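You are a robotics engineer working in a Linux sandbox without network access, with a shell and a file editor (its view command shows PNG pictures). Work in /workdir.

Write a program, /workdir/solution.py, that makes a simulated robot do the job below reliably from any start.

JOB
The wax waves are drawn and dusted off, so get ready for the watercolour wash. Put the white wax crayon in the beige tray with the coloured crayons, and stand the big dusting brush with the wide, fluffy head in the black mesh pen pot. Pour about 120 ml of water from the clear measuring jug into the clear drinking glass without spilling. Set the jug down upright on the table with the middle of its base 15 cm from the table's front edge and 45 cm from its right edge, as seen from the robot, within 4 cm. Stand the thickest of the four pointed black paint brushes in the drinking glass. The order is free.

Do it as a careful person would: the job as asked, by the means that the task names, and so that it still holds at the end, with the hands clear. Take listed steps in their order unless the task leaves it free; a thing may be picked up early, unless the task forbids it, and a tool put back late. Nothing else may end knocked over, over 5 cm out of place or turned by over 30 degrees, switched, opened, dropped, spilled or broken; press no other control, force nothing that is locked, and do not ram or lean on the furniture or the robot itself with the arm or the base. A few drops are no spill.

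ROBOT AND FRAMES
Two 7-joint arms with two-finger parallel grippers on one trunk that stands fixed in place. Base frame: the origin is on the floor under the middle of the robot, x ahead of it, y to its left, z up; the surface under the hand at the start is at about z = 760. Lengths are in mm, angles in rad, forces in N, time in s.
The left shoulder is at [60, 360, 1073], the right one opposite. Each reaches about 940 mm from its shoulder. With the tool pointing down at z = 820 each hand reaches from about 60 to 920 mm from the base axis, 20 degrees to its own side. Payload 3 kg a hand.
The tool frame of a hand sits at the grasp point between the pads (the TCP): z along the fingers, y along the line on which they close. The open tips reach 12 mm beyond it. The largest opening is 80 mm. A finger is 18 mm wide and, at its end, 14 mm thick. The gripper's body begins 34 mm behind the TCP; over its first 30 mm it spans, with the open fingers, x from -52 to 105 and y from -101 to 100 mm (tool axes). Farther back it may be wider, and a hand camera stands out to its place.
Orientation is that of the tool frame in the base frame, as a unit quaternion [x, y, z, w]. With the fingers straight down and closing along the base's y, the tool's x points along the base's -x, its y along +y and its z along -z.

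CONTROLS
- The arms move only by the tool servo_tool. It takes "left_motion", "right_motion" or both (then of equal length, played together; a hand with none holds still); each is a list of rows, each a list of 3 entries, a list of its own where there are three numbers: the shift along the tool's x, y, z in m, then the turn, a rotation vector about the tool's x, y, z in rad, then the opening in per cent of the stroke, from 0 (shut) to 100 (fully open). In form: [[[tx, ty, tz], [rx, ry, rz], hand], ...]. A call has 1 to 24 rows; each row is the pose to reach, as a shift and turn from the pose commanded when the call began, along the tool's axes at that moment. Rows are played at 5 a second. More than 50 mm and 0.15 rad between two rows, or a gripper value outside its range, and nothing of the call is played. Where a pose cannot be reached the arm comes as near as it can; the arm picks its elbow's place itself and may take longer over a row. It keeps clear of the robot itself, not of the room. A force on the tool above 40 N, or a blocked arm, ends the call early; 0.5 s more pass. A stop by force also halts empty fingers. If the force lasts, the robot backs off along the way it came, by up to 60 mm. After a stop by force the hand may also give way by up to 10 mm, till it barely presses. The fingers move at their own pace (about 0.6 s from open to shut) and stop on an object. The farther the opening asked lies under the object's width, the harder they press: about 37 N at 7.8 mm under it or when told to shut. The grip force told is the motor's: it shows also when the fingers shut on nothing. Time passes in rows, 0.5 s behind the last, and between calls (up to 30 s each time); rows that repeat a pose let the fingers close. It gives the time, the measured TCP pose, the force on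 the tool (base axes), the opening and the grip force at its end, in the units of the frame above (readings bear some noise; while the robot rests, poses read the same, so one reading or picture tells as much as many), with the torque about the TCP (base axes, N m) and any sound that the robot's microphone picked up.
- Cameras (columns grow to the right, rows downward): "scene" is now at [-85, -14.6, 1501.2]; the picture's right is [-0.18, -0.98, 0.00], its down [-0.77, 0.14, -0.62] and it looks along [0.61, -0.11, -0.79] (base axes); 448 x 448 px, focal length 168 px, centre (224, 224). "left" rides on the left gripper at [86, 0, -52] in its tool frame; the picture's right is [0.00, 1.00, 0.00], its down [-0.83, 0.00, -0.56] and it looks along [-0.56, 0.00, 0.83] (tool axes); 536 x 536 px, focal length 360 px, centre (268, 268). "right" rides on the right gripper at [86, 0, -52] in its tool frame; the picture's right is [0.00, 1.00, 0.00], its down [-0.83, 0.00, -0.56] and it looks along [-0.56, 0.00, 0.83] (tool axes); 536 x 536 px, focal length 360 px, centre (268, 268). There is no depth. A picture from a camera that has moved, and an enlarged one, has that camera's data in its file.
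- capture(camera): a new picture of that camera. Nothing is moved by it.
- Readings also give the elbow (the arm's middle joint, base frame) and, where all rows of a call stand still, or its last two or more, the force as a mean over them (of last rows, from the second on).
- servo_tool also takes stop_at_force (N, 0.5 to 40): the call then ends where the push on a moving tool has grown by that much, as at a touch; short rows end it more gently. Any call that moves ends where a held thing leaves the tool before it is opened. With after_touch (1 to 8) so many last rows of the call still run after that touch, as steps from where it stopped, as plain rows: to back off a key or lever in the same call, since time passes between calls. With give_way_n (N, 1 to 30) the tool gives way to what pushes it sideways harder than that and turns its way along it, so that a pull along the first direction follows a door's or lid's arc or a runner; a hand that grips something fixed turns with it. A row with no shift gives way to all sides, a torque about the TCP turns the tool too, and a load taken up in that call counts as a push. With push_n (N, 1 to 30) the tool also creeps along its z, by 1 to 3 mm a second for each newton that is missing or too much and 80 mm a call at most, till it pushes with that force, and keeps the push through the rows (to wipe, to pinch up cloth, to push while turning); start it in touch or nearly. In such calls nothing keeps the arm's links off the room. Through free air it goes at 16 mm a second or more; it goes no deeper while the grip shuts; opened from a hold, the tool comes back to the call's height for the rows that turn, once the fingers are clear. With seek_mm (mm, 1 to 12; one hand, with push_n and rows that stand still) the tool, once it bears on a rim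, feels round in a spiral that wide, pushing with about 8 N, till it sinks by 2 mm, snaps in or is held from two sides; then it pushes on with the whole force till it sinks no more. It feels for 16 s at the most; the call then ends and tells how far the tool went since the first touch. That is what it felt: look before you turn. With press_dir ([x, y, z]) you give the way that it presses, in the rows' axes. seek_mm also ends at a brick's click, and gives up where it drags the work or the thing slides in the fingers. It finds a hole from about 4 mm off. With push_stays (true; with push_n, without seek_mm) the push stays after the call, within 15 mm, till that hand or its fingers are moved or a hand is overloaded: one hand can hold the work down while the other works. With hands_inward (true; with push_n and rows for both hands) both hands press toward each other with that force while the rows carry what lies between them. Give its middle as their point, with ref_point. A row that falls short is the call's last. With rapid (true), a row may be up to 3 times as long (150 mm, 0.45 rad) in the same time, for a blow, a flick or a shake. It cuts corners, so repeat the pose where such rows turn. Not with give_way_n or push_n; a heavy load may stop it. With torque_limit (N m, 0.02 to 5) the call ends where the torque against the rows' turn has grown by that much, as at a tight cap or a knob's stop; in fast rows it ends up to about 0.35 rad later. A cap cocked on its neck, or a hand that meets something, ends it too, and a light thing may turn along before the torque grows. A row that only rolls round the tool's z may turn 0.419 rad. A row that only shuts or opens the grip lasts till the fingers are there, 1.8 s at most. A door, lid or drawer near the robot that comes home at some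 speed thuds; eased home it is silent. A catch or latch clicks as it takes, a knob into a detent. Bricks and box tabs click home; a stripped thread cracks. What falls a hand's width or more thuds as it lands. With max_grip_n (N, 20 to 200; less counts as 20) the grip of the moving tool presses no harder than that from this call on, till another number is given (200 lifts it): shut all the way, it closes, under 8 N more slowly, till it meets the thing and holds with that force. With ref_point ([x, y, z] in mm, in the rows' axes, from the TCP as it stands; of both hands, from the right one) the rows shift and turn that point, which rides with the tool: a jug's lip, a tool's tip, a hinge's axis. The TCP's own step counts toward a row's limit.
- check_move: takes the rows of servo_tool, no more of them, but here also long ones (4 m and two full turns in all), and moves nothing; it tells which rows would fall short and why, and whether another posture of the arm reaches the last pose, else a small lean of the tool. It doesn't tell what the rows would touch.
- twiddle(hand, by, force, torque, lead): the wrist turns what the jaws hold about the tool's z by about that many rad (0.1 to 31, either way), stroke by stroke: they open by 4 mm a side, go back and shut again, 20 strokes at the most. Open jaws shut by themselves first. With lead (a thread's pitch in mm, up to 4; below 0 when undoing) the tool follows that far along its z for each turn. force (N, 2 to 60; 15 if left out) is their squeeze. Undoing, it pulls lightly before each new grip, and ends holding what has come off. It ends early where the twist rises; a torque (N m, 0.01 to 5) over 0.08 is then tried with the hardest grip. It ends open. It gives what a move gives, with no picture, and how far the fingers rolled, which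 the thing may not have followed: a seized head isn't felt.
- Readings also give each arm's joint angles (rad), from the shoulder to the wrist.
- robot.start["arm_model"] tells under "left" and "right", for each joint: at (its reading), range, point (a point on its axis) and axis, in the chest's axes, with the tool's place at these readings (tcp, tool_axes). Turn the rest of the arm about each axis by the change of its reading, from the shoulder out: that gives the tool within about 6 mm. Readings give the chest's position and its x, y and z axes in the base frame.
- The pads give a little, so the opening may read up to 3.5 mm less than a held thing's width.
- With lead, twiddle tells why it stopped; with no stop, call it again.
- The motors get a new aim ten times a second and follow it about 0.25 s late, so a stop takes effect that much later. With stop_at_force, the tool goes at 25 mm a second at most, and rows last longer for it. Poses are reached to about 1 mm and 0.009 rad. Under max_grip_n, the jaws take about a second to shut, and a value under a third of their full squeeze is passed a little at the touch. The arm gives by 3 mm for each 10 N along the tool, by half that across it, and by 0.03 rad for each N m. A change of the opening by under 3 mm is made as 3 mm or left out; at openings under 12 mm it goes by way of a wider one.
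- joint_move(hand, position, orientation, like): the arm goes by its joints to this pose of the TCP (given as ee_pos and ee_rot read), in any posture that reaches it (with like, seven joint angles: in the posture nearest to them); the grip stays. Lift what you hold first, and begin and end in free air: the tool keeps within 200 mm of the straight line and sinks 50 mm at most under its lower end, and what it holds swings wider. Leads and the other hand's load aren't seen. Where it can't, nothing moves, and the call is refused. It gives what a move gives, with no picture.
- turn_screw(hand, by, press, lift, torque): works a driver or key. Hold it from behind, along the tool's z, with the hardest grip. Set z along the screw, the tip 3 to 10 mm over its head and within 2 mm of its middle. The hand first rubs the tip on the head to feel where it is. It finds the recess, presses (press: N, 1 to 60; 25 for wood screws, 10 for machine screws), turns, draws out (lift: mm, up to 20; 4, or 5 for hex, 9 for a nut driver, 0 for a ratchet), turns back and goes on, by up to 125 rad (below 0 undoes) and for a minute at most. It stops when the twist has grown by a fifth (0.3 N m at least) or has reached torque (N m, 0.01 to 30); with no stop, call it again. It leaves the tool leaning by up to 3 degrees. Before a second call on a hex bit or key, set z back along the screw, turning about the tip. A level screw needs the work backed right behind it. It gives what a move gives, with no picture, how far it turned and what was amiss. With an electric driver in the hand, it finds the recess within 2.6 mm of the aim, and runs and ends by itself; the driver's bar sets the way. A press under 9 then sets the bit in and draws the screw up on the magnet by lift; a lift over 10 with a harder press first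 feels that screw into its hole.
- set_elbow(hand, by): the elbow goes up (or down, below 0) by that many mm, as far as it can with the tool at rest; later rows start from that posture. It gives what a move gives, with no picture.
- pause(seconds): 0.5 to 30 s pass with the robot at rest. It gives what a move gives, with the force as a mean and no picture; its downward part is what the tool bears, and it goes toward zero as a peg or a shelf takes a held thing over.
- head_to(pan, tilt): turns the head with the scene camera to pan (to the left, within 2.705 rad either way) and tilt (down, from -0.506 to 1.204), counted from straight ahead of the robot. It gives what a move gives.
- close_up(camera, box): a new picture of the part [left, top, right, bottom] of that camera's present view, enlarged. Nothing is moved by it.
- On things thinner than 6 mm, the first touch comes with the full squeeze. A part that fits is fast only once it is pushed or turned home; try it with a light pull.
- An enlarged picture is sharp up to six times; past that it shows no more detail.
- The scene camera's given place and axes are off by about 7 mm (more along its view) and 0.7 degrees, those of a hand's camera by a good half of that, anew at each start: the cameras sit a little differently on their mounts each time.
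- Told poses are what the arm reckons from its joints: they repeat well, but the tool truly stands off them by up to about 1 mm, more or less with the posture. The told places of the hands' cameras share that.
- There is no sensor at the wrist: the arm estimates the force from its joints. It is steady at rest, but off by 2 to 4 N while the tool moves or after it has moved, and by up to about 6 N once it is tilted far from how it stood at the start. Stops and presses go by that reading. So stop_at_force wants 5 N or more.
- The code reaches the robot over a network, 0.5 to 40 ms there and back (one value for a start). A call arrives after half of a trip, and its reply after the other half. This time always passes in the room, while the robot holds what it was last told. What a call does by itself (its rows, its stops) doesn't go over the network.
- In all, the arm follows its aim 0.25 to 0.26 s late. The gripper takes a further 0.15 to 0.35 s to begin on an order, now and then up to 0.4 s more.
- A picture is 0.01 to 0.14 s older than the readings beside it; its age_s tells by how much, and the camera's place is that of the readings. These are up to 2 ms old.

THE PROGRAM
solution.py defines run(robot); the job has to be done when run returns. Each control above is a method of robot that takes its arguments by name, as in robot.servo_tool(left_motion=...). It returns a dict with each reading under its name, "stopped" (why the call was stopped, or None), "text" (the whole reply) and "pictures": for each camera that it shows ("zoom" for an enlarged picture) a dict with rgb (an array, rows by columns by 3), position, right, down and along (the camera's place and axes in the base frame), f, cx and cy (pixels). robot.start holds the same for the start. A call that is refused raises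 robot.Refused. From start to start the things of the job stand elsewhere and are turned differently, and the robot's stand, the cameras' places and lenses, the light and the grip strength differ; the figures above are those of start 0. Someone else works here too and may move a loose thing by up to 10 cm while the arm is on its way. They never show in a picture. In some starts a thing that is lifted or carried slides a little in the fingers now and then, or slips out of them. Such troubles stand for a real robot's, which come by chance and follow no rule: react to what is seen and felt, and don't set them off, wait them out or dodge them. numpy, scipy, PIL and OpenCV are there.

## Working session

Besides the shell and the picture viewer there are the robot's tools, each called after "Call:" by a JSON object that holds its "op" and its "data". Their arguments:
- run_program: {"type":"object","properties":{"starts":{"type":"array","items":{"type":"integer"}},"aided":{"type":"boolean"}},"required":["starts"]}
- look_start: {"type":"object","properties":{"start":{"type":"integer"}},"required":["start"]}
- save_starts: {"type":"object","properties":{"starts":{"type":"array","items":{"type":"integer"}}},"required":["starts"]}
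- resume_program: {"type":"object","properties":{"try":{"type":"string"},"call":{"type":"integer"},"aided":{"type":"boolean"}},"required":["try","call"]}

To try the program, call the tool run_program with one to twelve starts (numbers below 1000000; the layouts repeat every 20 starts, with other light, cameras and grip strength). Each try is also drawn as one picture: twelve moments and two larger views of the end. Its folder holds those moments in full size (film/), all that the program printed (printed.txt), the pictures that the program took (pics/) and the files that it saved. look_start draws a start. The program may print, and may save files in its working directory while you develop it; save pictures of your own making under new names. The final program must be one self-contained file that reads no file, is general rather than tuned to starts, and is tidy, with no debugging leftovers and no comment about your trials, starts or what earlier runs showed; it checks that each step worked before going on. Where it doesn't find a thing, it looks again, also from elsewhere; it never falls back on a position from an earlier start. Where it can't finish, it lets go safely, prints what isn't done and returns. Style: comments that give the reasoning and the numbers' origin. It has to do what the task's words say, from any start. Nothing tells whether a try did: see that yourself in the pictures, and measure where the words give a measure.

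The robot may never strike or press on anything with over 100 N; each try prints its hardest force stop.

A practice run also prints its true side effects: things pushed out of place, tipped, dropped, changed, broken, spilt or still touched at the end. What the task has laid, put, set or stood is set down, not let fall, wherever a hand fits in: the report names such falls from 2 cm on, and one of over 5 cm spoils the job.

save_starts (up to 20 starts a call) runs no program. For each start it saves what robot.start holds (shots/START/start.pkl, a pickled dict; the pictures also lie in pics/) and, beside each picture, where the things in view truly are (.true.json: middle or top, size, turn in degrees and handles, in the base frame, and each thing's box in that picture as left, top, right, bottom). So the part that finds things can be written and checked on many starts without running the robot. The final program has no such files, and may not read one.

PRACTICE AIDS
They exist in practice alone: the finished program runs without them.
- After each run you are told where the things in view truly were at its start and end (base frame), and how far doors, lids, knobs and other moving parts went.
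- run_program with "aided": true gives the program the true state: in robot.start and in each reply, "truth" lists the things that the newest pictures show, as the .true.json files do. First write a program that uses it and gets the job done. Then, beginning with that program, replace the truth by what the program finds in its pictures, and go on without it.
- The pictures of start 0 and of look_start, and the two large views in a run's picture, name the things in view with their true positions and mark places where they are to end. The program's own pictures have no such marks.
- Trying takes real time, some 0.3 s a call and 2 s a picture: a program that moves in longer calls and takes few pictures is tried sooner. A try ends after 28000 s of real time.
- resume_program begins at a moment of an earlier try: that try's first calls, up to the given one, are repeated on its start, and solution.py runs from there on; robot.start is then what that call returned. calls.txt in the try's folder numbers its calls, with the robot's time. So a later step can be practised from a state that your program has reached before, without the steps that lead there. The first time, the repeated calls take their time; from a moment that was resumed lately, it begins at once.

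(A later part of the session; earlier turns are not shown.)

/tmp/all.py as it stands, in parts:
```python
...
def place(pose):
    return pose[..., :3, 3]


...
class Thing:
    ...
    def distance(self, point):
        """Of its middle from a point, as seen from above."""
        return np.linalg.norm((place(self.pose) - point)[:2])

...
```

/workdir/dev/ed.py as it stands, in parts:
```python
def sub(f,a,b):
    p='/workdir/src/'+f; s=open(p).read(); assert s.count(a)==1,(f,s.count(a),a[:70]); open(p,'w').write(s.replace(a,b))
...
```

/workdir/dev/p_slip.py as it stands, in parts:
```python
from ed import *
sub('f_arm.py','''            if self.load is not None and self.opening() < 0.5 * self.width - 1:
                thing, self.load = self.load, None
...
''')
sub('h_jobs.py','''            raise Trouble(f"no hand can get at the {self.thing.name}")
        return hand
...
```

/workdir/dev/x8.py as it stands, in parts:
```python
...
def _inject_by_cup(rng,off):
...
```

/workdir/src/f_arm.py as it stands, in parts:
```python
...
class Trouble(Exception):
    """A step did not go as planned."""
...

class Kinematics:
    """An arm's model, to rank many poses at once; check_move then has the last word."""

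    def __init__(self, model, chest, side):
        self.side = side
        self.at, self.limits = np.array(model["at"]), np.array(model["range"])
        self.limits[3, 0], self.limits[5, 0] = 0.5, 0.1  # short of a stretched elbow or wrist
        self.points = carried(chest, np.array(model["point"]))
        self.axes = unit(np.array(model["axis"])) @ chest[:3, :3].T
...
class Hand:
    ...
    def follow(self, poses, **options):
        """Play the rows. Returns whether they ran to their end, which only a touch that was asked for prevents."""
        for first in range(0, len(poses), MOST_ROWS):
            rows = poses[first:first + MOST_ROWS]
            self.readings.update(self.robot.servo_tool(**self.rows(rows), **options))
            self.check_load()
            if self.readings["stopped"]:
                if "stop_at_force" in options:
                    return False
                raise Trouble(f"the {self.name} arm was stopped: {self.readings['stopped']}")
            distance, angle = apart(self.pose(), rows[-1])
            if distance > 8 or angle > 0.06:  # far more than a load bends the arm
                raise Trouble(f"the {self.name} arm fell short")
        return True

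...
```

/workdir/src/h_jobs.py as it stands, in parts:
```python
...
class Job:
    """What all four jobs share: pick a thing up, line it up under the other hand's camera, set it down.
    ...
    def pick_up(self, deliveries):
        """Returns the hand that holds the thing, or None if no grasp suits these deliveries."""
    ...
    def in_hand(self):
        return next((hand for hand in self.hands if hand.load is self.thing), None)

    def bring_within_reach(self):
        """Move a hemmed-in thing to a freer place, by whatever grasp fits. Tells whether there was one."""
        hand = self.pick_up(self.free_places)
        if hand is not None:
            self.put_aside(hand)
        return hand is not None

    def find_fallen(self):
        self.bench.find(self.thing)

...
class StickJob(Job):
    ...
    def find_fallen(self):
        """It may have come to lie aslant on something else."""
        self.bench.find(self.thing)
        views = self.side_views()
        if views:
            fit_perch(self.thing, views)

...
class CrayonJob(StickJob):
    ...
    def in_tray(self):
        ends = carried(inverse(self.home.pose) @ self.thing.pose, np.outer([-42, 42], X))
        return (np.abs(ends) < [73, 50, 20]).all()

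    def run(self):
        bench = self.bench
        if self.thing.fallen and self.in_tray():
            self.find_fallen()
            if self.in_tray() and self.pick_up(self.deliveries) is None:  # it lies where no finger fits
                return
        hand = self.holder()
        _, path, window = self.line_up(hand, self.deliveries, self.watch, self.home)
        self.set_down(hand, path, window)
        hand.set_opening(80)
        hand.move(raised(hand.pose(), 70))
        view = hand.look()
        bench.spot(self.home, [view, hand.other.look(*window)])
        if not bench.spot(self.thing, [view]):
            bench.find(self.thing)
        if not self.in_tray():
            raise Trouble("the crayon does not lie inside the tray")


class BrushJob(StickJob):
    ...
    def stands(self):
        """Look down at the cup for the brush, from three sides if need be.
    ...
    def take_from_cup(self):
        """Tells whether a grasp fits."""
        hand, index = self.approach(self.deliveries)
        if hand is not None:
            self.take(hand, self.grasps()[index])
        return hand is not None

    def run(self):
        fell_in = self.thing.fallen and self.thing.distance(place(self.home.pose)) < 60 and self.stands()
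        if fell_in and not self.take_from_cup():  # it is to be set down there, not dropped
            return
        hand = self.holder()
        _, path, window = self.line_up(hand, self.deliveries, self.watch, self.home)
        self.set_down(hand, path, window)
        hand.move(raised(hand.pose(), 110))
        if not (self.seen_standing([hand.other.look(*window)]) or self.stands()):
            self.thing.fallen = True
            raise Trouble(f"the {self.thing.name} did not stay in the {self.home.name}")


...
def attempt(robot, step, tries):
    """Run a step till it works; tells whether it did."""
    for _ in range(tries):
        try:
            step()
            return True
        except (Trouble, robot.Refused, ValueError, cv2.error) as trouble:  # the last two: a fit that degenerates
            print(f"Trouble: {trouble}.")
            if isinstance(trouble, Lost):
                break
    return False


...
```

```bash
cd /workdir; cut -c1-175 runs/041_start11/log.txt | grep -v -E "^\S+ (table|level)" | head -150
```

```text
[81|26] survey 7 (370.3,-746.6,760.0 y0 t0)
[394|67] best left 162 (3.3, 0) 3 (394.2,27.5,855.6 y-91 t25) [0.5 0.2 0.3 2.5 1.2 0.3 1.2]
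[399|71] best right 45 (0.1, 0) 81 (358.2,-153.9,1100.0 y-135 t6) [ 0.1 -0.8  0.5  2.6  0.4  1.1 -0.5]
[400|71] spot glass [7] True (472.9,-81.5,760.0 y0 t0) same 0.14 other 0.62
[403|71] spot dusting brush [8] True (393.5,-21.0,770.0 y88 t3) same 0.81 other 0.54
[414|80] best left 54 (1.7, 0) 8 (395.1,18.5,855.9 y-92 t25) [0.5 0.2 0.3 2.5 1.1 0.3 1.3]
[420|84] best right 42 (0.1, 0) 90 (318.8,-170.5,1098.4 y-150 t6) [ 0.  -1.   0.5  2.7  0.5  1.2 -0.3]
[421|84] spot glass [9] True (472.6,-82.6,760.0 y0 t0) same 0.57 other 0.23
[424|84] spot dusting brush [10] True (393.6,-21.3,770.0 y88 t3) same 0.85 other 0.54
[437|94] just_moved dusting brush 11 False
[442|98] took dusting brush left (395.2,18.4,775.9 y-92 t25) at [40.  0.  4.] width 14.1 41.3
[482|119] best left 12 (1.8, 0) 14 (592.0,316.4,1023.5 y-0 t40) [-0.2  0.5  0.3  1.5 -0.   1.8 -3. ]
[488|122] best right 32 (2.8, 0) 31 (490.6,80.3,1095.7 y-120 t26) [-0.1  0.   0.9  2.2  0.2  0.6 -0.4]
[490|122] spot pen pot [12] True (639.3,315.1,760.0 y0 t0) same 0.87 other 0.31
[491|122] hold dusting brush 12 True 0.88 [-0.  -0.3  0. ] [-0.4 -0.2  1.5] (602.3,316.8,984.1 y180 t68)
[499|128] INJECT cup dusting brush (664.1,315.4,984.3 y180 t68)
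[512|136] TROUBLE the dusting brush slipped out of the fingers
[530|152] best left 36 (-2.5, 0) 115 (530.9,315.7,1131.1 y180 t4) [-0.  -0.2  0.1  2.1  0.   1.3  0.1]
[532|152] spot pen pot [13] True (640.8,316.3,760.0 y0 t0) same 0.75 other 0.38
[533|152] standing [13] False 0.38 (664.3,314.7,770.0 y180 t3)
[539|157] best left 51 (-2.5, 0) 115 (612.1,210.6,1130.1 y-105 t4) [-0.   0.   0.3  1.9  0.1  1.2  1.5]
[541|157] spot pen pot [14] True (640.4,314.5,760.0 y0 t0) same 0.82 other 0.39
[542|157] standing [14] False 0.38 (664.3,314.7,770.0 y180 t3)
[552|166] best left 15 (-2.5, 0) 115 (667.2,419.3,1130.8 y75 t4) [-0.2  0.1  0.2  1.7 -0.1  1.2 -1.9]
[554|166] spot pen pot [15] True (641.4,318.6,760.0 y0 t0) same 0.81 other 0.41
[555|166] standing [15] False 0.38 (664.3,314.7,770.0 y180 t3)
[560|170] best left 20 (0.1, 0) 237 (658.3,293.4,1031.3 y75 t29) [ 0.   0.2  0.2  1.9 -0.6  1.1 -1.2]
[563|170] spot dusting brush [16] True (845.0,262.2,770.0 y178 t3) same 0.08 other 0.96
[568|175] best left 21 (-2.4, 0) 88 (830.2,319.5,994.9 y105 t9) [-0.   0.9  0.2  0.8 -0.3  1.5 -1.1]
[577|182] best left 48 (-1.9, 0) 88 (816.0,211.3,995.7 y-120 t9) [ 0.2  0.9 -0.   0.8  0.2  1.4  1.2]
[581|182] perch dusting brush [17, 18] 0.9 (844.3,262.9,769.4 y177 t2)
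[600|198] best left 30 (1.6, 0) 15 (805.6,264.6,855.0 y-3 t15) [-0.3  0.9  0.5  1.5 -0.7  0.6 -2.7]
[607|203] best right 123 (0.9, 0) 15 (583.8,95.3,1159.7 y-105 t6) [ 0.1  0.5  0.8  1.3 -0.3  1.4 -0.4]
[609|203] spot pen pot [19] True (638.5,312.1,760.0 y0 t0) same 0.93 other 0.3
[613|203] spot dusting brush [20] True (843.7,262.9,769.4 y178 t2) same 0.87 other 0.61
[638|216] felt left 8.0 (804.9,264.2,783.1 y-2 t15) [-3.1, -0.3, 2.1]
[641|216] just_moved dusting brush 21 False
[654|220] took dusting brush left (804.6,264.5,775.1 y-2 t15) at [39. -0.  4.] width 13.8 41.1
[668|228] best left 12 (2.0, 0) 13 (590.2,312.7,1022.4 y0 t51) [-0.4  0.7  0.7  1.3 -0.2  2.1 -2.8]
[673|231] best right 32 (2.0, 0) 32 (487.6,76.3,1095.9 y-120 t26) [-0.1 -0.   0.9  2.2  0.2  0.6 -0.4]
[675|231] spot pen pot [22] True (638.6,314.4,760.0 y0 t0) same 0.87 other 0.31
[677|231] hold dusting brush 22 True 0.91 [ 0.1 -0.6 -0.1] [-0.8 -0.6  8.9] (593.2,313.3,979.2 y-180 t69)
[702|243] spot pen pot [23] True (638.6,314.4,760.0 y0 t0) same 0.78 other 0.3
[712|250] TROUBLE the left arm fell short
[734|266] best left 48 (0.2, 0) 16 (610.7,314.3,972.4 y-179 t43) [ 0.2  0.6 -0.1  1.4  0.1  1.9  0. ]
[741|271] best right 123 (0.9, 0) 18 (578.4,92.0,1158.6 y-105 t6) [ 0.1  0.5  0.8  1.4 -0.3  1.4 -0.4]
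[743|271] spot pen pot [24] True (638.2,312.4,760.0 y0 t0) same 0.91 other 0.33
[747|271] spot dusting brush [25] False (623.3,315.0,855.5 y-179 t68) same 0.41 other 0.57
[747|271] confirm dusting brush 25 False 9 0.41 (623.3,315.0,855.5 y-179 t68)
[757|281] best left 48 (0.1, 0) 246 (645.2,314.7,1031.6 y180 t29) [ 0.2  0.5 -0.1  1.4  0.1  1.7  0. ]
[759|281] spot dusting brush [26] False (623.3,315.0,855.5 y-179 t68) same 0.49 other 0.57
[770|290] best left 2 (-0.5, 0) 113 (717.0,339.9,1011.8 y15 t1) [-0.2  0.4  0.2  1.7 -0.1  1.1 -2.8]
[772|290] spot dusting brush [27] True (500.9,282.6,770.0 y-172 t3) same 0.18 other 0.85
[788|301] best left 111 (10.9, 0) 4 (452.7,275.7,854.4 y-172 t0) [ 0.   0.   0.2  2.7 -0.   0.4  0.4]
[797|307] best right 54 (0.2, 0) 15 (638.9,132.5,1098.5 y-90 t6) [ 0.3  0.8  0.7  1.  -0.4  1.4 -0.7]
[798|307] spot pen pot [28] True (639.2,316.0,760.0 y0 t0) same 0.87 other 0.31
[801|307] spot dusting brush [29] False (500.9,282.6,770.0 y-172 t3) same 0.12 other 0.54
[801|307] confirm dusting brush 29 False 9 0.12 (500.9,282.6,770.0 y-172 t3)
[815|318] just_moved dusting brush 30 True
[819|320] TROUBLE the dusting brush has been moved
[839|332] best left 111 (10.9, 0) 4 (453.2,276.2,854.3 y-172 t0) [ 0.   0.   0.2  2.7 -0.   0.4  0.4]
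[847|339] best right 54 (0.3, 0) 15 (639.6,138.0,1098.9 y-90 t6) [ 0.3  0.8  0.7  0.9 -0.4  1.5 -0.7]
[850|339] spot pen pot [31] True (639.2,314.5,760.0 y0 t0) same 0.86 other 0.3
[853|339] spot dusting brush [32] False (500.9,282.6,770.0 y-172 t3) same 0.12 other 0.55
[853|339] confirm dusting brush 32 False 9 0.12 (500.9,282.6,770.0 y-172 t3)
[866|350] best left 52 (0.1, 0) 248 (521.0,287.9,1031.8 y-165 t29) [-0.   0.1  0.1  2.   0.2  1.5  0.3]
[869|350] spot dusting brush [33] False (500.9,282.6,770.0 y-172 t3) same 0.11 other 0.51
[880|360] best left 0 (-0.5, 0) 115 (597.1,282.9,1011.1 y0 t1) [-0.1  0.1  0.2  2.2 -0.   0.9 -3. ]
[883|360] spot dusting brush [34] True (597.3,317.3,770.0 y-177 t3) same 0.16 other 0.82
[883|360] best left None None 0 (597.1,282.9,1011.1 y0 t1) [-0.1  0.1  0.2  2.2 -0.   0.9 -3. ]
[895|369] best right None None 0 (399.9,-559.9,1150.3 y180 t0) [-0.8 -0.5  0.2  2.4  0.1  1.3 -0.6]
[896|369] best left None None 0 (400.4,559.4,1150.8 y180 t0) [-0.6 -0.5  0.1  2.4  0.   1.3 -0.6]
[908|380] best right 134 (6.9, 0) 1 (548.7,314.7,855.3 y-160 t15) [-1.8 -1.3  2.4  0.8  0.6  1.   0.4]
[912|384] best left 21 (0.2, 0) 70 (592.6,487.4,1098.6 y105 t6) [-0.4 -0.   0.1  2.   0.1  1.1 -1.6]
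[913|384] spot pen pot [35] True (645.8,319.4,760.0 y0 t0) same 0.75 other 0.39
[915|384] spot dusting brush [36] False (597.3,317.3,770.0 y-177 t3) same 0.18 other 0.49
[916|384] confirm dusting brush 36 False 9 0.18 (597.3,317.3,770.0 y-177 t3)
[934|402] best left 28 (0.1, 0) 251 (602.4,296.7,1030.6 y105 t30) [-0.1  0.2  0.3  1.9 -0.5  1.3 -0.8]
[935|402] spot dusting brush [37] False (597.3,317.3,770.0 y-177 t3) same 0.16 other 0.55
[944|410] best left 34 (-0.5, 0) 118 (572.1,223.3,1011.0 y-105 t1) [ 0.   0.   0.3  2.2 -0.   0.9  1.6]
[946|410] spot dusting brush [38] False (597.3,317.3,770.0 y-177 t3) same 0.18 other 0.55
[947|410] spot dusting brush [37, 38] False (597.3,317.3,770.0 y-177 t3) same 0.16 other 0.5
[961|423] best left 0 (-0.3, 0) 85 (684.0,317.5,1160.9 y1 t14) [-0.1  0.1  0.2  1.8 -0.   1.  -3. ]
[963|423] spot dusting brush [39] True (606.7,303.4,770.0 y-165 t3) same 0.72 other 0.59
[976|434] TROUBLE the left arm was stopped: stopped in row 12 (left hand): the force on the tool passed its limit at 40 N (the readings are from after the stop); the commanded
[981|436] TROUBLE the left arm was stopped: stopped in row 3 (left hand): the force on the tool passed its limit at 45 N (the readings are from after the stop); the commanded 
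[993|444] best left 36 (0.3, 0) 19 (664.8,123.8,854.9 y-87 t25) [-0.   0.6  0.4  1.9  0.4  0.6  1.6]
[998|450] best right 121 (6.7, 0) 7 (490.4,49.7,1089.3 y-120 t21) [ 0.1 -0.   0.7  2.2  0.2  0.7 -0.4]
[1000|450] spot pen pot [40] True (655.5,319.8,760.0 y0 t0) same 0.62 other 0.42
[1002|450] spot thick paint brush [41] True (669.2,99.0,766.0 y-89 t0) same 0.90 other 0.56
[1015|461] best left 36 (0.2, 0) 20 (669.4,123.7,855.4 y-89 t25) [-0.   0.6  0.4  1.9  0.4  0.6  1.5]
[1020|466] best right 121 (7.3, 0) 8 (503.1,50.6,1090.4 y-120 t21) [ 0.1 -0.   0.6  2.1  0.2  0.7 -0.4]
[1021|466] spot pen pot [42] True (656.5,320.6,760.0 y0 t0) same 0.62 other 0.42
[1024|466] spot thick paint brush [43] True (669.2,98.8,766.0 y-90 t0) same 0.88 other 0.66
[1035|477] just_moved thick paint brush 44 False
[1041|481] took thick paint brush left (669.1,123.4,775.9 y-90 t25) at [-25.   0.  10.] width 9.6 40.8
[1041|481] best left None None 0 (668.9,123.2,791.2 y-89 t25) [-0.   0.7  0.4  1.9  0.4  0.5  1.5]
[1080|505] best left 12 (1.8, 0) 9 (430.3,-82.7,1017.8 y0 t43) [-0.2  1.   1.3  1.5 -0.3  1.7 -2. ]
[1087|510] best right 34 (1.7, 0) 51 (374.9,-345.7,1094.9 y-105 t26) [-0.  -0.8 -0.2  2.8  0.4  1.2 -1.6]
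[1088|510] spot glass [45] True (472.4,-81.3,760.0 y0 t0) same 0.61 other 0.26
[1089|510] hold thick paint brush 45 True 0.95 [ 0.1 -0.  -0.1] [-0.1 -0.2  2.3] (428.7,-82.5,989.7 y1 t68)
[1095|514] INJECT cup thick paint brush (492.1,-81.3,992.3 y-1 t68)
[1104|522] TROUBLE the thick paint brush slipped out of the fingers
[1122|537] best left 36 (-2.5, 0) 115 (364.0,-82.0,1131.3 y180 t4) [-0.1 -0.1  1.   2.   0.1  1.3  0.9]
[1123|537] spot glass [46] True (473.6,-80.5,760.0 y0 t0) same 0.60 other 0.29
[1124|537] standing [46] True 0.75 (511.4,-91.8,879.6 y166 t72)
[1136|548] best right 24 (-2.0, 0) 190 (482.8,-41.5,1104.8 y120 t9) [-0.5 -0.2  1.   2.1  0.3  1.2  1.4]
[1145|555] best right 51 (-2.6, 0) 190 (497.2,-148.3,1104.8 y-105 t9) [-0.3 -0.2  0.8  2.1  0.   1.3 -0.9]
[1146|555] spot glass [47, 48] True (474.1,-82.1,760.0 y0 t0) same 0.48 other 0.19
[1147|555] standing [47, 48] False 0.67 (511.4,-91.8,879.6 y166 t72)
[1162|569] best left 63 (-2.1, 0) 115 (548.8,-157.3,1131.3 y-45 t5) [ 0.6  0.5  0.3  1.3 -0.1  1.3 -3. ]
[1163|569] spot glass [49] True (475.2,-82.8,760.0 y0 t0) same 0.63 other 0.31
[1164|569] standing [49] False 0.59 (511.4,-91.8,879.6 y166 t72)
[1174|576] best left 15 (-2.7, 0) 115 (500.7,23.2,1131.9 y75 t4) [ 0.6  0.   0.1  1.9 -0.1  1.3 -1.1]
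[1175|576] spot glass [50] True (474.4,-79.6,760.0 y0 t0) same 0.66 other 0.24
[1176|576] standing [50] False 0.68 (511.4,-91.8,879.6 y166 t72)
[1191|587] best right 48 (0.1, 0) 249 (515.5,-81.3,1033.1 y-180 t29) [-0.3  0.4  0.9  1.8 -0.   1.5  0.6]
[1193|587] spot thick paint brush [51] True (634.0,-99.9,766.0 y1 t0) same 0.17 other 0.92
[1203|594] best right 126 (-2.3, 0) 187 (633.3,-184.2,1045.3 y-90 t9) [-0.6  0.4  1.1  1.8 -0.5  1.2 -0.9]
[1214|602] best right 21 (-2.3, 0) 187 (619.1,-43.1,990.9 y105 t9) [-0.1  0.4  0.7  1.8 -0.1  0.9  1.9]
[1219|602] perch thick paint brush [52, 53] 0.83 (638.1,-99.0,763.3 y-0 t1)
[1248|621] best left 110 (5.8, 0) 5 (633.1,-98.9,852.8 y17 t0) [ 0.3  0.9  0.5  1.4 -0.4  1.  -2. ]
[1253|625] best right 47 (2.2, 0) 71 (447.7,-228.2,1135.3 y-135 t9) [-0.1 -0.4  0.4  2.3  0.1  1.4 -0.6]
[1255|625] spot glass [54] True (473.4,-81.9,760.0 y0 t0) same 0.54 other 0.26
[1256|625] spot jug [54] True (564.8,-236.5,760.0 y95 t0) same 0.63 other 0.37
[1260|625] spot thick paint brush [55] True (637.4,-98.7,763.3 y0 t1) same 0.85 other 0.57
[1275|637] just_moved thick paint brush 56 False
[1282|641] took thick paint brush left (632.4,-98.7,773.2 y17 t0) at [-5.  0. 10.] width 10.3 41.0
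[1309|656] best left 19 (4.2, 0) 6 (482.1,-115.7,1000.2 y105 t69) [-0.5  1.2  1.5  2.4  0.4 -0.5 -1.6]
[1315|659] best right 32 (1.5, 0) 50 (344.7,-342.5,1096.0 y-120 t26) [-0.1 -1.1 -0.1  2.9  0.4  1.1 -1.3]
[1317|659] spot glass [57] True (471.7,-82.4,760.0 y0 t0) same 0.67 other 0.22
[1318|659] hold thick paint brush 57 True 0.88 [ 0.  -6.9  0.4] [ 3.2 -2.5 -2.6] (481.0,-121.0,991.0 y103 t75)
[1324|662] best left 19 (2.3, 0) 6 (484.8,-118.9,1001.6 y106 t62) [-0.4  1.   1.5  2.3  0.6 -0.4 -1.6]
[1325|662] spot glass [58] True (471.5,-82.4,760.0 y0 t0) same 0.68 other 0.23
[1327|662] hold thick paint brush 58 True 0.89 [ 0.  -7.3  0.2] [ 4.1 -1.7 -3.4] (483.8,-121.8,991.4 y105 t68)
[1346|674] spot glass [59] True (471.4,-82.4,760.0 y0 t0) same 0.67 other 0.3
[1355|680] spot glass [60] True (472.0,-83.4,760.0 y0 t0) same 0.60 other 0.29
[1355|680] standing [60] True 1.0 (476.0,-116.8,855.6 y94 t50)
[1372|695] TROUBLE the left arm was stopped: stopped in row 6 (left hand): the force on the tool passed its limit at 48 N (the readings are from after the stop); the commanded
[1377|698] TROUBLE the left arm was stopped: stopped in row 3 (left hand): the force on the tool passed its limit at 45 N (the readings are from after the stop); the commanded
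[1382|700] TROUBLE the left arm was stopped: stopped in row 3 (left hand): the force on the tool passed its limit at 49 N (the readings are from after the stop); the commanded
[1387|702] TROUBLE the left arm was stopped: stopped in row 3 (left hand): the force on the tool passed its limit at 46 N (the readings are from after the stop); the commanded
[1391|704] TROUBLE the left arm was stopped: stopped in row 3 (left hand): the force on the tool passed its limit at 43 N (the readings are from after the stop); the commanded
[1398|710] end 316 MB 198
```

```bash
cd /workdir; cut -c1-175 runs/041_start10/log.txt | grep -v -E "^\S+ (table|level|hold)" | head -90
```

```text
[64|27] survey 7 (320.9,-649.8,760.0 y0 t0)
[411|71] best right 1 (4.5, 0) 2 (530.4,-69.4,953.7 y-3 t0) [ 0.5  0.2  0.   2.2  0.   0.8 -2.5]
[416|76] best left 30 (2.5, 0) 66 (381.6,100.5,1099.3 y150 t6) [ 0.3 -0.5  0.3  2.5  0.2  1.   0. ]
[418|76] spot glass [7] True (543.0,169.7,760.0 y0 t0) same 0.74 other 0.34
[418|76] spot jug [7] True (527.2,-145.7,760.0 y90 t0) same 0.67 other 0.38
[421|76] confirm jug 8 True 4 0.52 (525.7,-148.5,760.0 y86 t0)
[431|84] spot jug [9] True (527.6,-147.6,760.0 y85 t0) same 0.49 other 0.44
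[431|84] just_moved jug 9 False
[438|88] took jug right (530.7,-69.7,873.0 y-4 t0) at [ 79.  -0. 113.] width 48.6 36.9
[438|88] best right None None 0 (530.6,-69.4,887.3 y-4 t0) [ 0.6  0.3 -0.   2.2  0.   0.6 -2.5]
[444|93] route 30.0
[453|98] INJECT jug (603.2,-64.7,789.8 y23 t0)
[476|101] opening 44.1
[485|104] TROUBLE the jug slid down in the fingers
[493|107] felt right 32.4 (716.2,-33.2,905.4 y-96 t1) [-3.2, 0.6, 1.5]
[511|116] best right 72 (0.6, 0) 210 (636.1,-1.9,1032.2 y-90 t29) [ 0.9  0.7 -0.4  1.2 -0.2  1.6 -0.9]
[513|116] spot jug [10] True (638.5,-23.2,760.0 y2 t0) same 0.53 other 0.36
[519|120] best right 1 (3.4, 0) 2 (717.2,-20.8,951.8 y-88 t0) [ 0.6  0.7 -0.2  1.3  0.2  1.1 -1.2]
[524|125] best left 18 (0.2, 0) 34 (638.2,155.0,1098.5 y90 t6) [ 0.4  0.2 -0.   1.8  0.1  1.2 -1.3]
[527|125] spot jug [11] True (645.4,-36.7,760.0 y1 t0) same 0.50 other 0.4
[529|125] confirm jug 12 False 4 0.22 (645.4,-36.7,760.0 y1 t0)
[537|133] best right 72 (0.1, 0) 209 (645.8,-14.1,1032.4 y-90 t29) [ 0.9  0.7 -0.4  1.2 -0.2  1.6 -1. ]
[539|133] spot jug [13] True (640.3,-24.6,760.0 y4 t0) same 0.55 other 0.35
[545|137] best right 1 (3.4, 0) 2 (718.9,-20.3,952.7 y-86 t1) [ 0.6  0.8 -0.2  1.3  0.2  1.1 -1.2]
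[550|142] best left 18 (0.2, 0) 33 (640.2,154.2,1099.6 y90 t6) [ 0.3  0.2 -0.   1.8  0.1  1.2 -1.3]
[552|142] spot jug [14] True (640.8,-32.7,760.0 y-2 t0) same 0.55 other 0.38
[555|142] confirm jug 15 False 4 0.34 (640.8,-32.7,760.0 y-2 t0)
[561|149] best right 1 (3.4, 0) 1 (719.9,-34.8,952.9 y-91 t0) [ 0.6  0.7 -0.2  1.3  0.2  1.1 -1.2]
[567|153] best left 18 (0.2, 0) 36 (640.2,145.9,1099.5 y90 t6) [ 0.4  0.2 -0.   1.8  0.1  1.2 -1.3]
[570|153] spot jug [16] True (639.5,-31.3,760.0 y-0 t0) same 0.55 other 0.37
[573|153] confirm jug 17 False 4 0.24 (640.8,-32.7,760.0 y-2 t0)
[585|163] felt right 6.9 (719.7,-34.7,879.9 y-91 t0) [-1.5, 1.0, 3.2]
[590|164] spot jug [18] True (637.5,-29.4,760.0 y-1 t0) same 0.65 other 0.38
[590|164] just_moved jug 18 False
[602|169] took jug right (719.7,-34.8,873.0 y-92 t0) at [ 79.  -0. 113.] width 48.3 36.5
[602|169] best right None None 0 (719.6,-34.5,896.1 y-91 t1) [ 0.6  0.8 -0.2  1.4  0.2  1.  -1.2]
[610|173] route 30.0
[616|177] best right 21 (4.6, 0) 2 (741.4,-29.5,903.1 y-135 t0) [ 0.7  0.9 -0.3  1.2  0.3  1.1 -0.5]
[629|183] best left 10 (0.3, 0) 23 (632.9,388.2,1017.0 y75 t34) [ 0.1  0.3 -0.4  1.8  0.6  1.4 -2.3]
[630|183] spot glass [19] True (543.1,168.8,760.0 y0 t0) same 0.64 other 0.27
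[633|183] route 0
[639|188] best right 21 (3.4, 0) 3 (739.0,-30.6,897.5 y-135 t8) [ 0.6  0.8 -0.2  1.3  0.4  1.  -0.5]
[641|188] spot glass [20] True (543.2,168.8,760.0 y0 t0) same 0.61 other 0.29
[983|244] calm 46.0 46.75
[1014|260] route 30.0
[1019|263] INJECT jug (590.9,-74.9,790.5 y-38 t0)
[1039|268] TROUBLE the jug slid down in the fingers
[1039|268] opening 3.9
[1045|270] felt right 36.1 (649.8,-121.7,907.2 y-129 t9) [-1.6, 2.0, 2.1]
[1069|280] best right 156 (0.6, 0) 238 (603.7,-61.8,1091.3 y-135 t29) [ 0.7  0.6 -0.3  1.1  0.   1.9 -0.3]
[1071|280] spot jug [42] True (594.8,-73.5,760.0 y-28 t0) same 0.52 other 0.41
[1075|283] best right 60 (0.0, 0) 237 (611.0,-58.1,1031.7 y-135 t29) [ 0.7  0.7 -0.3  1.2  0.   1.8 -0.3]
[1077|283] spot jug [43] True (594.9,-72.9,760.0 y-29 t0) same 0.48 other 0.42
[1082|287] best right 1 (0.0, 0) 1 (664.0,-111.2,953.7 y-119 t0) [ 0.6  0.5 -0.3  1.8  0.1  0.9 -0.8]
[1087|292] best left 27 (0.1, 0) 41 (469.0,53.9,1097.5 y135 t6) [ 0.4 -0.2  0.3  2.2  0.1  1.  -0.2]
[1090|292] spot jug [44] True (594.9,-74.2,760.0 y-27 t0) same 0.79 other 0.41
[1092|292] confirm jug 45 True 4 0.56 (593.2,-73.1,760.0 y-30 t0)
[1101|300] spot jug [46] True (594.6,-74.3,760.0 y-30 t0) same 0.69 other 0.44
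[1101|300] just_moved jug 46 False
[1108|305] took jug right (661.9,-112.1,873.0 y-120 t0) at [ 79.  -0. 113.] width 48.3 37.3
[1116|309] route 30.0
[1123|314] best right 11 (1.1, 0) 74 (539.3,-238.9,902.3 y-120 t0) [ 0.6  0.1 -0.3  2.4  0.1  0.6 -0.9]
[1132|319] best left 20 (1.7, 0) 44 (237.6,-64.0,1096.6 y150 t26) [ 0.3 -0.7  0.9  2.6  0.4  0.7  0.4]
[1149|327] felt right 9.3 (537.5,-238.0,873.2 y-121 t1) [-3.0, 0.7, -1.3]
[1157|333] spot jug [48] True (472.1,-198.4,760.0 y-29 t0) same 0.67 other 0.27
[1174|345] end 366 MB 135
```

```bash
cd /workdir; awk '($2>236 && $2<256) || ($2>420 && $2<446) || $2>676' runs/041_start11/calls.txt | tr '\n' ';'; ls runs/041_start11/film; grep -h -B3 -A2 "force on the tool" runs/028_start216/log.txt | cut -c1-170; cat runs/038_start287/printed.txt runs/037_start281/printed.txt
```

```text
109 236.2 s servo_tool;110 240.3 s servo_tool;111 243.1 s servo_tool;112 243.1 s close_up;113 246.0 s servo_tool;114 248.0 s servo_tool;115 249.6 s servo_tool;116 250.2 s check_move;117 255.1 s servo_tool;193 422.6 s servo_tool;194 422.6 s close_up;195 425.4 s check_move;196 430.8 s servo_tool;197 433.9 s servo_tool;198 435.1 s check_move;199 436.2 s servo_tool;200 439.6 s check_move;201 443.8 s servo_tool;202 443.9 s check_move;307 676.6 s servo_tool;308 678.5 s servo_tool;309 680.2 s servo_tool;310 680.3 s close_up;311 681.2 s check_move;312 685.1 s servo_tool;313 687.7 s servo_tool;314 687.8 s check_move;315 693.1 s servo_tool;316 695.0 s servo_tool;317 696.3 s check_move;318 697.5 s servo_tool;319 698.8 s check_move;320 699.9 s servo_tool;321 701.2 s check_move;322 702.3 s servo_tool;323 703.3 s check_move;324 704.5 s servo_tool;325 704.6 s check_move;326 708.4 s servo_tool;327 710.3 s joint_move;00_0s.png
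01_26s.png
02_74s.png
03_103s.png
04_141s.png
05_175s.png
06_240s.png
07_306s.png
08_392s.png
09_486s.png
10_607s.png
11_710s.png
[646|302] spot pen pot [33] True (588.1,251.2,760.0 y0 t0) same 0.97 other 0.32
[649|302] spot dusting brush [34] True (444.9,227.4,786.5 y157 t6) same 0.78 other 0.65
[666|312] just_moved dusting brush 35 False
[669|314] TROUBLE the left arm was stopped: stopped in row 1 (left hand): the force on the tool passed its limit at 40 N (the readings are from after the stop); the comma
[679|318] TROUBLE the left arm was stopped: stopped in row 1 (left hand): the force on the tool passed its limit at 40 N (the readings are from after the stop); the comma
[693|327] best left 36 (0.0, 0) 244 (459.7,212.7,1031.4 y135 t29) [ 0.1 -0.   0.4  2.2 -0.2  1.5 -0.3]
[696|327] spot dusting brush [36] True (439.0,215.9,786.5 y140 t6) same 0.61 other 0.85
Trouble: the dusting brush slipped out of the fingers.
The glass holds about 119 ml.
The jug stands 144 mm from the front edge and 452 mm from the right one.
The jug stands 148 mm from the front edge and 452 mm from the right one.
All done.
Trouble: the left arm fell short.
The glass holds about 120 ml.
The jug stands 152 mm from the front edge and 450 mm from the right one.
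The jug stands 150 mm from the front edge and 454 mm from the right one.
All done.
```

View /workdir/runs/041_start11/film.png

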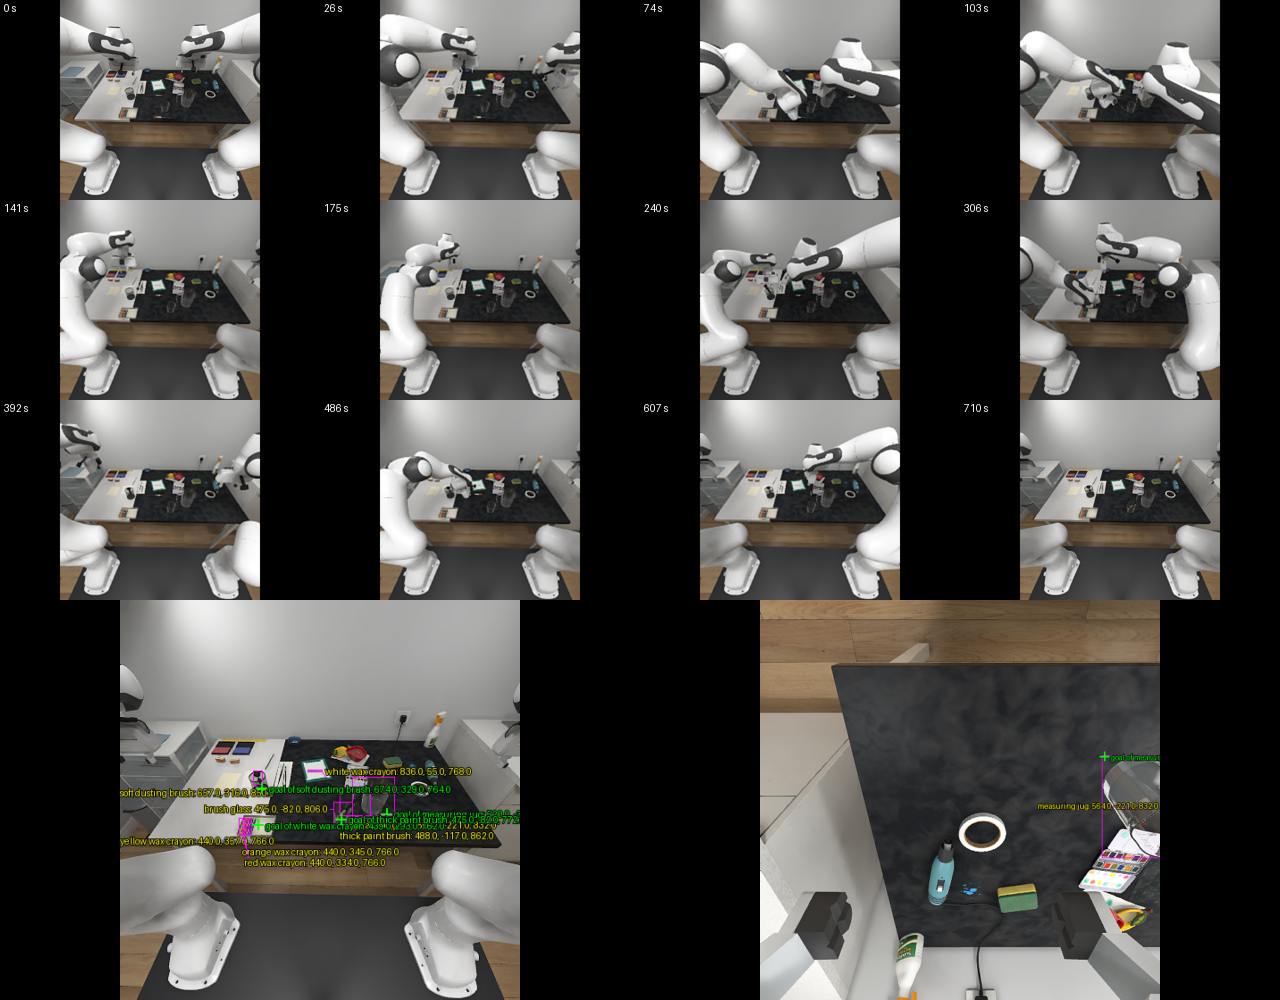

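```bash
cd /workdir/dev; cat > p_retry.py <<'E'
from ed import *
sub('h_jobs.py','''        fell_in = self.thing.fallen and self.thing.distance(place(self.home.pose)) < 60 and self.stands()
        if fell_in and not self.take_from_cup():  # it is to be set down there, not dropped
            return
''','''        if self.let_out() and self.thing.distance(place(self.home.pose)) < 160:  # its foot could reach the cup
            if not self.stands():
                self.thing.fallen = True
            elif not (self.thing.fallen and self.take_from_cup()):  # it is to be set down there, not dropped
                return
''')
sub('h_jobs.py','''        if self.thing.fallen and self.in_tray():
            self.find_fallen()
            if self.in_tray() and self.pick_up(self.deliveries) is None:  # it lies where no finger fits
                return
''','''        if self.let_out() and self.in_tray():
            self.find_fallen()
            if self.in_tray() and not (self.thing.fallen and self.pick_up(self.deliveries)):  # if a finger fits
                return
''')
sub('h_jobs.py','''    def bring_within_reach(self):
        """Move a hemmed-in''','''    def let_out(self):
        """Whether an earlier try has carried the thing, and set it down or dropped it."""
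        return self.taken_at is not None and not self.in_hand()

    def bring_within_reach(self):
        """Move a hemmed-in''')
sub('f_arm.py','''class Kinematics:''','''class Knock(Trouble):
    """The hand ran into something, which is not to happen over and over."""


class Kinematics:''')
sub('f_arm.py','''                raise Trouble(f"the {self.name} arm was stopped: {self.readings['stopped']}")
''','''                kind = Knock if "force" in self.readings["stopped"] else Trouble
                raise kind(f"the {self.name} arm was stopped: {self.readings['stopped']}")
''')
sub('h_jobs.py','''tells whether it did."""
    for _ in range(tries):''','''tells whether it did."""
    knocks = 0
    for _ in range(tries):''')
sub('h_jobs.py','''            if isinstance(trouble, Lost):
''','''            knocks += isinstance(trouble, Knock)
            if isinstance(trouble, Lost) or knocks == 2:
''')
E
python p_retry.py; awk 'length>120' ../src/*.py
cat > x9.py <<'E'
def _inject_after_release():
    f=Job.release; done=[]
    def release(j,h):
        f(j,h)
        if j not in done: done.append(j); raise Trouble('INJECT after release')
    Job.release=release
def _scenario(k,rng,robot,b,c,d,j,p):
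    if k in (1,7): j.poured=0.; _inject_after_release(); return [c,d,j,p]
    _inject_by_cup(rng,62 if k==11 else rng.uniform(25,55)); return [d,p]
E
./mk.sh x3.py x8.py x9.py
```

```text
2148 solution.py
```

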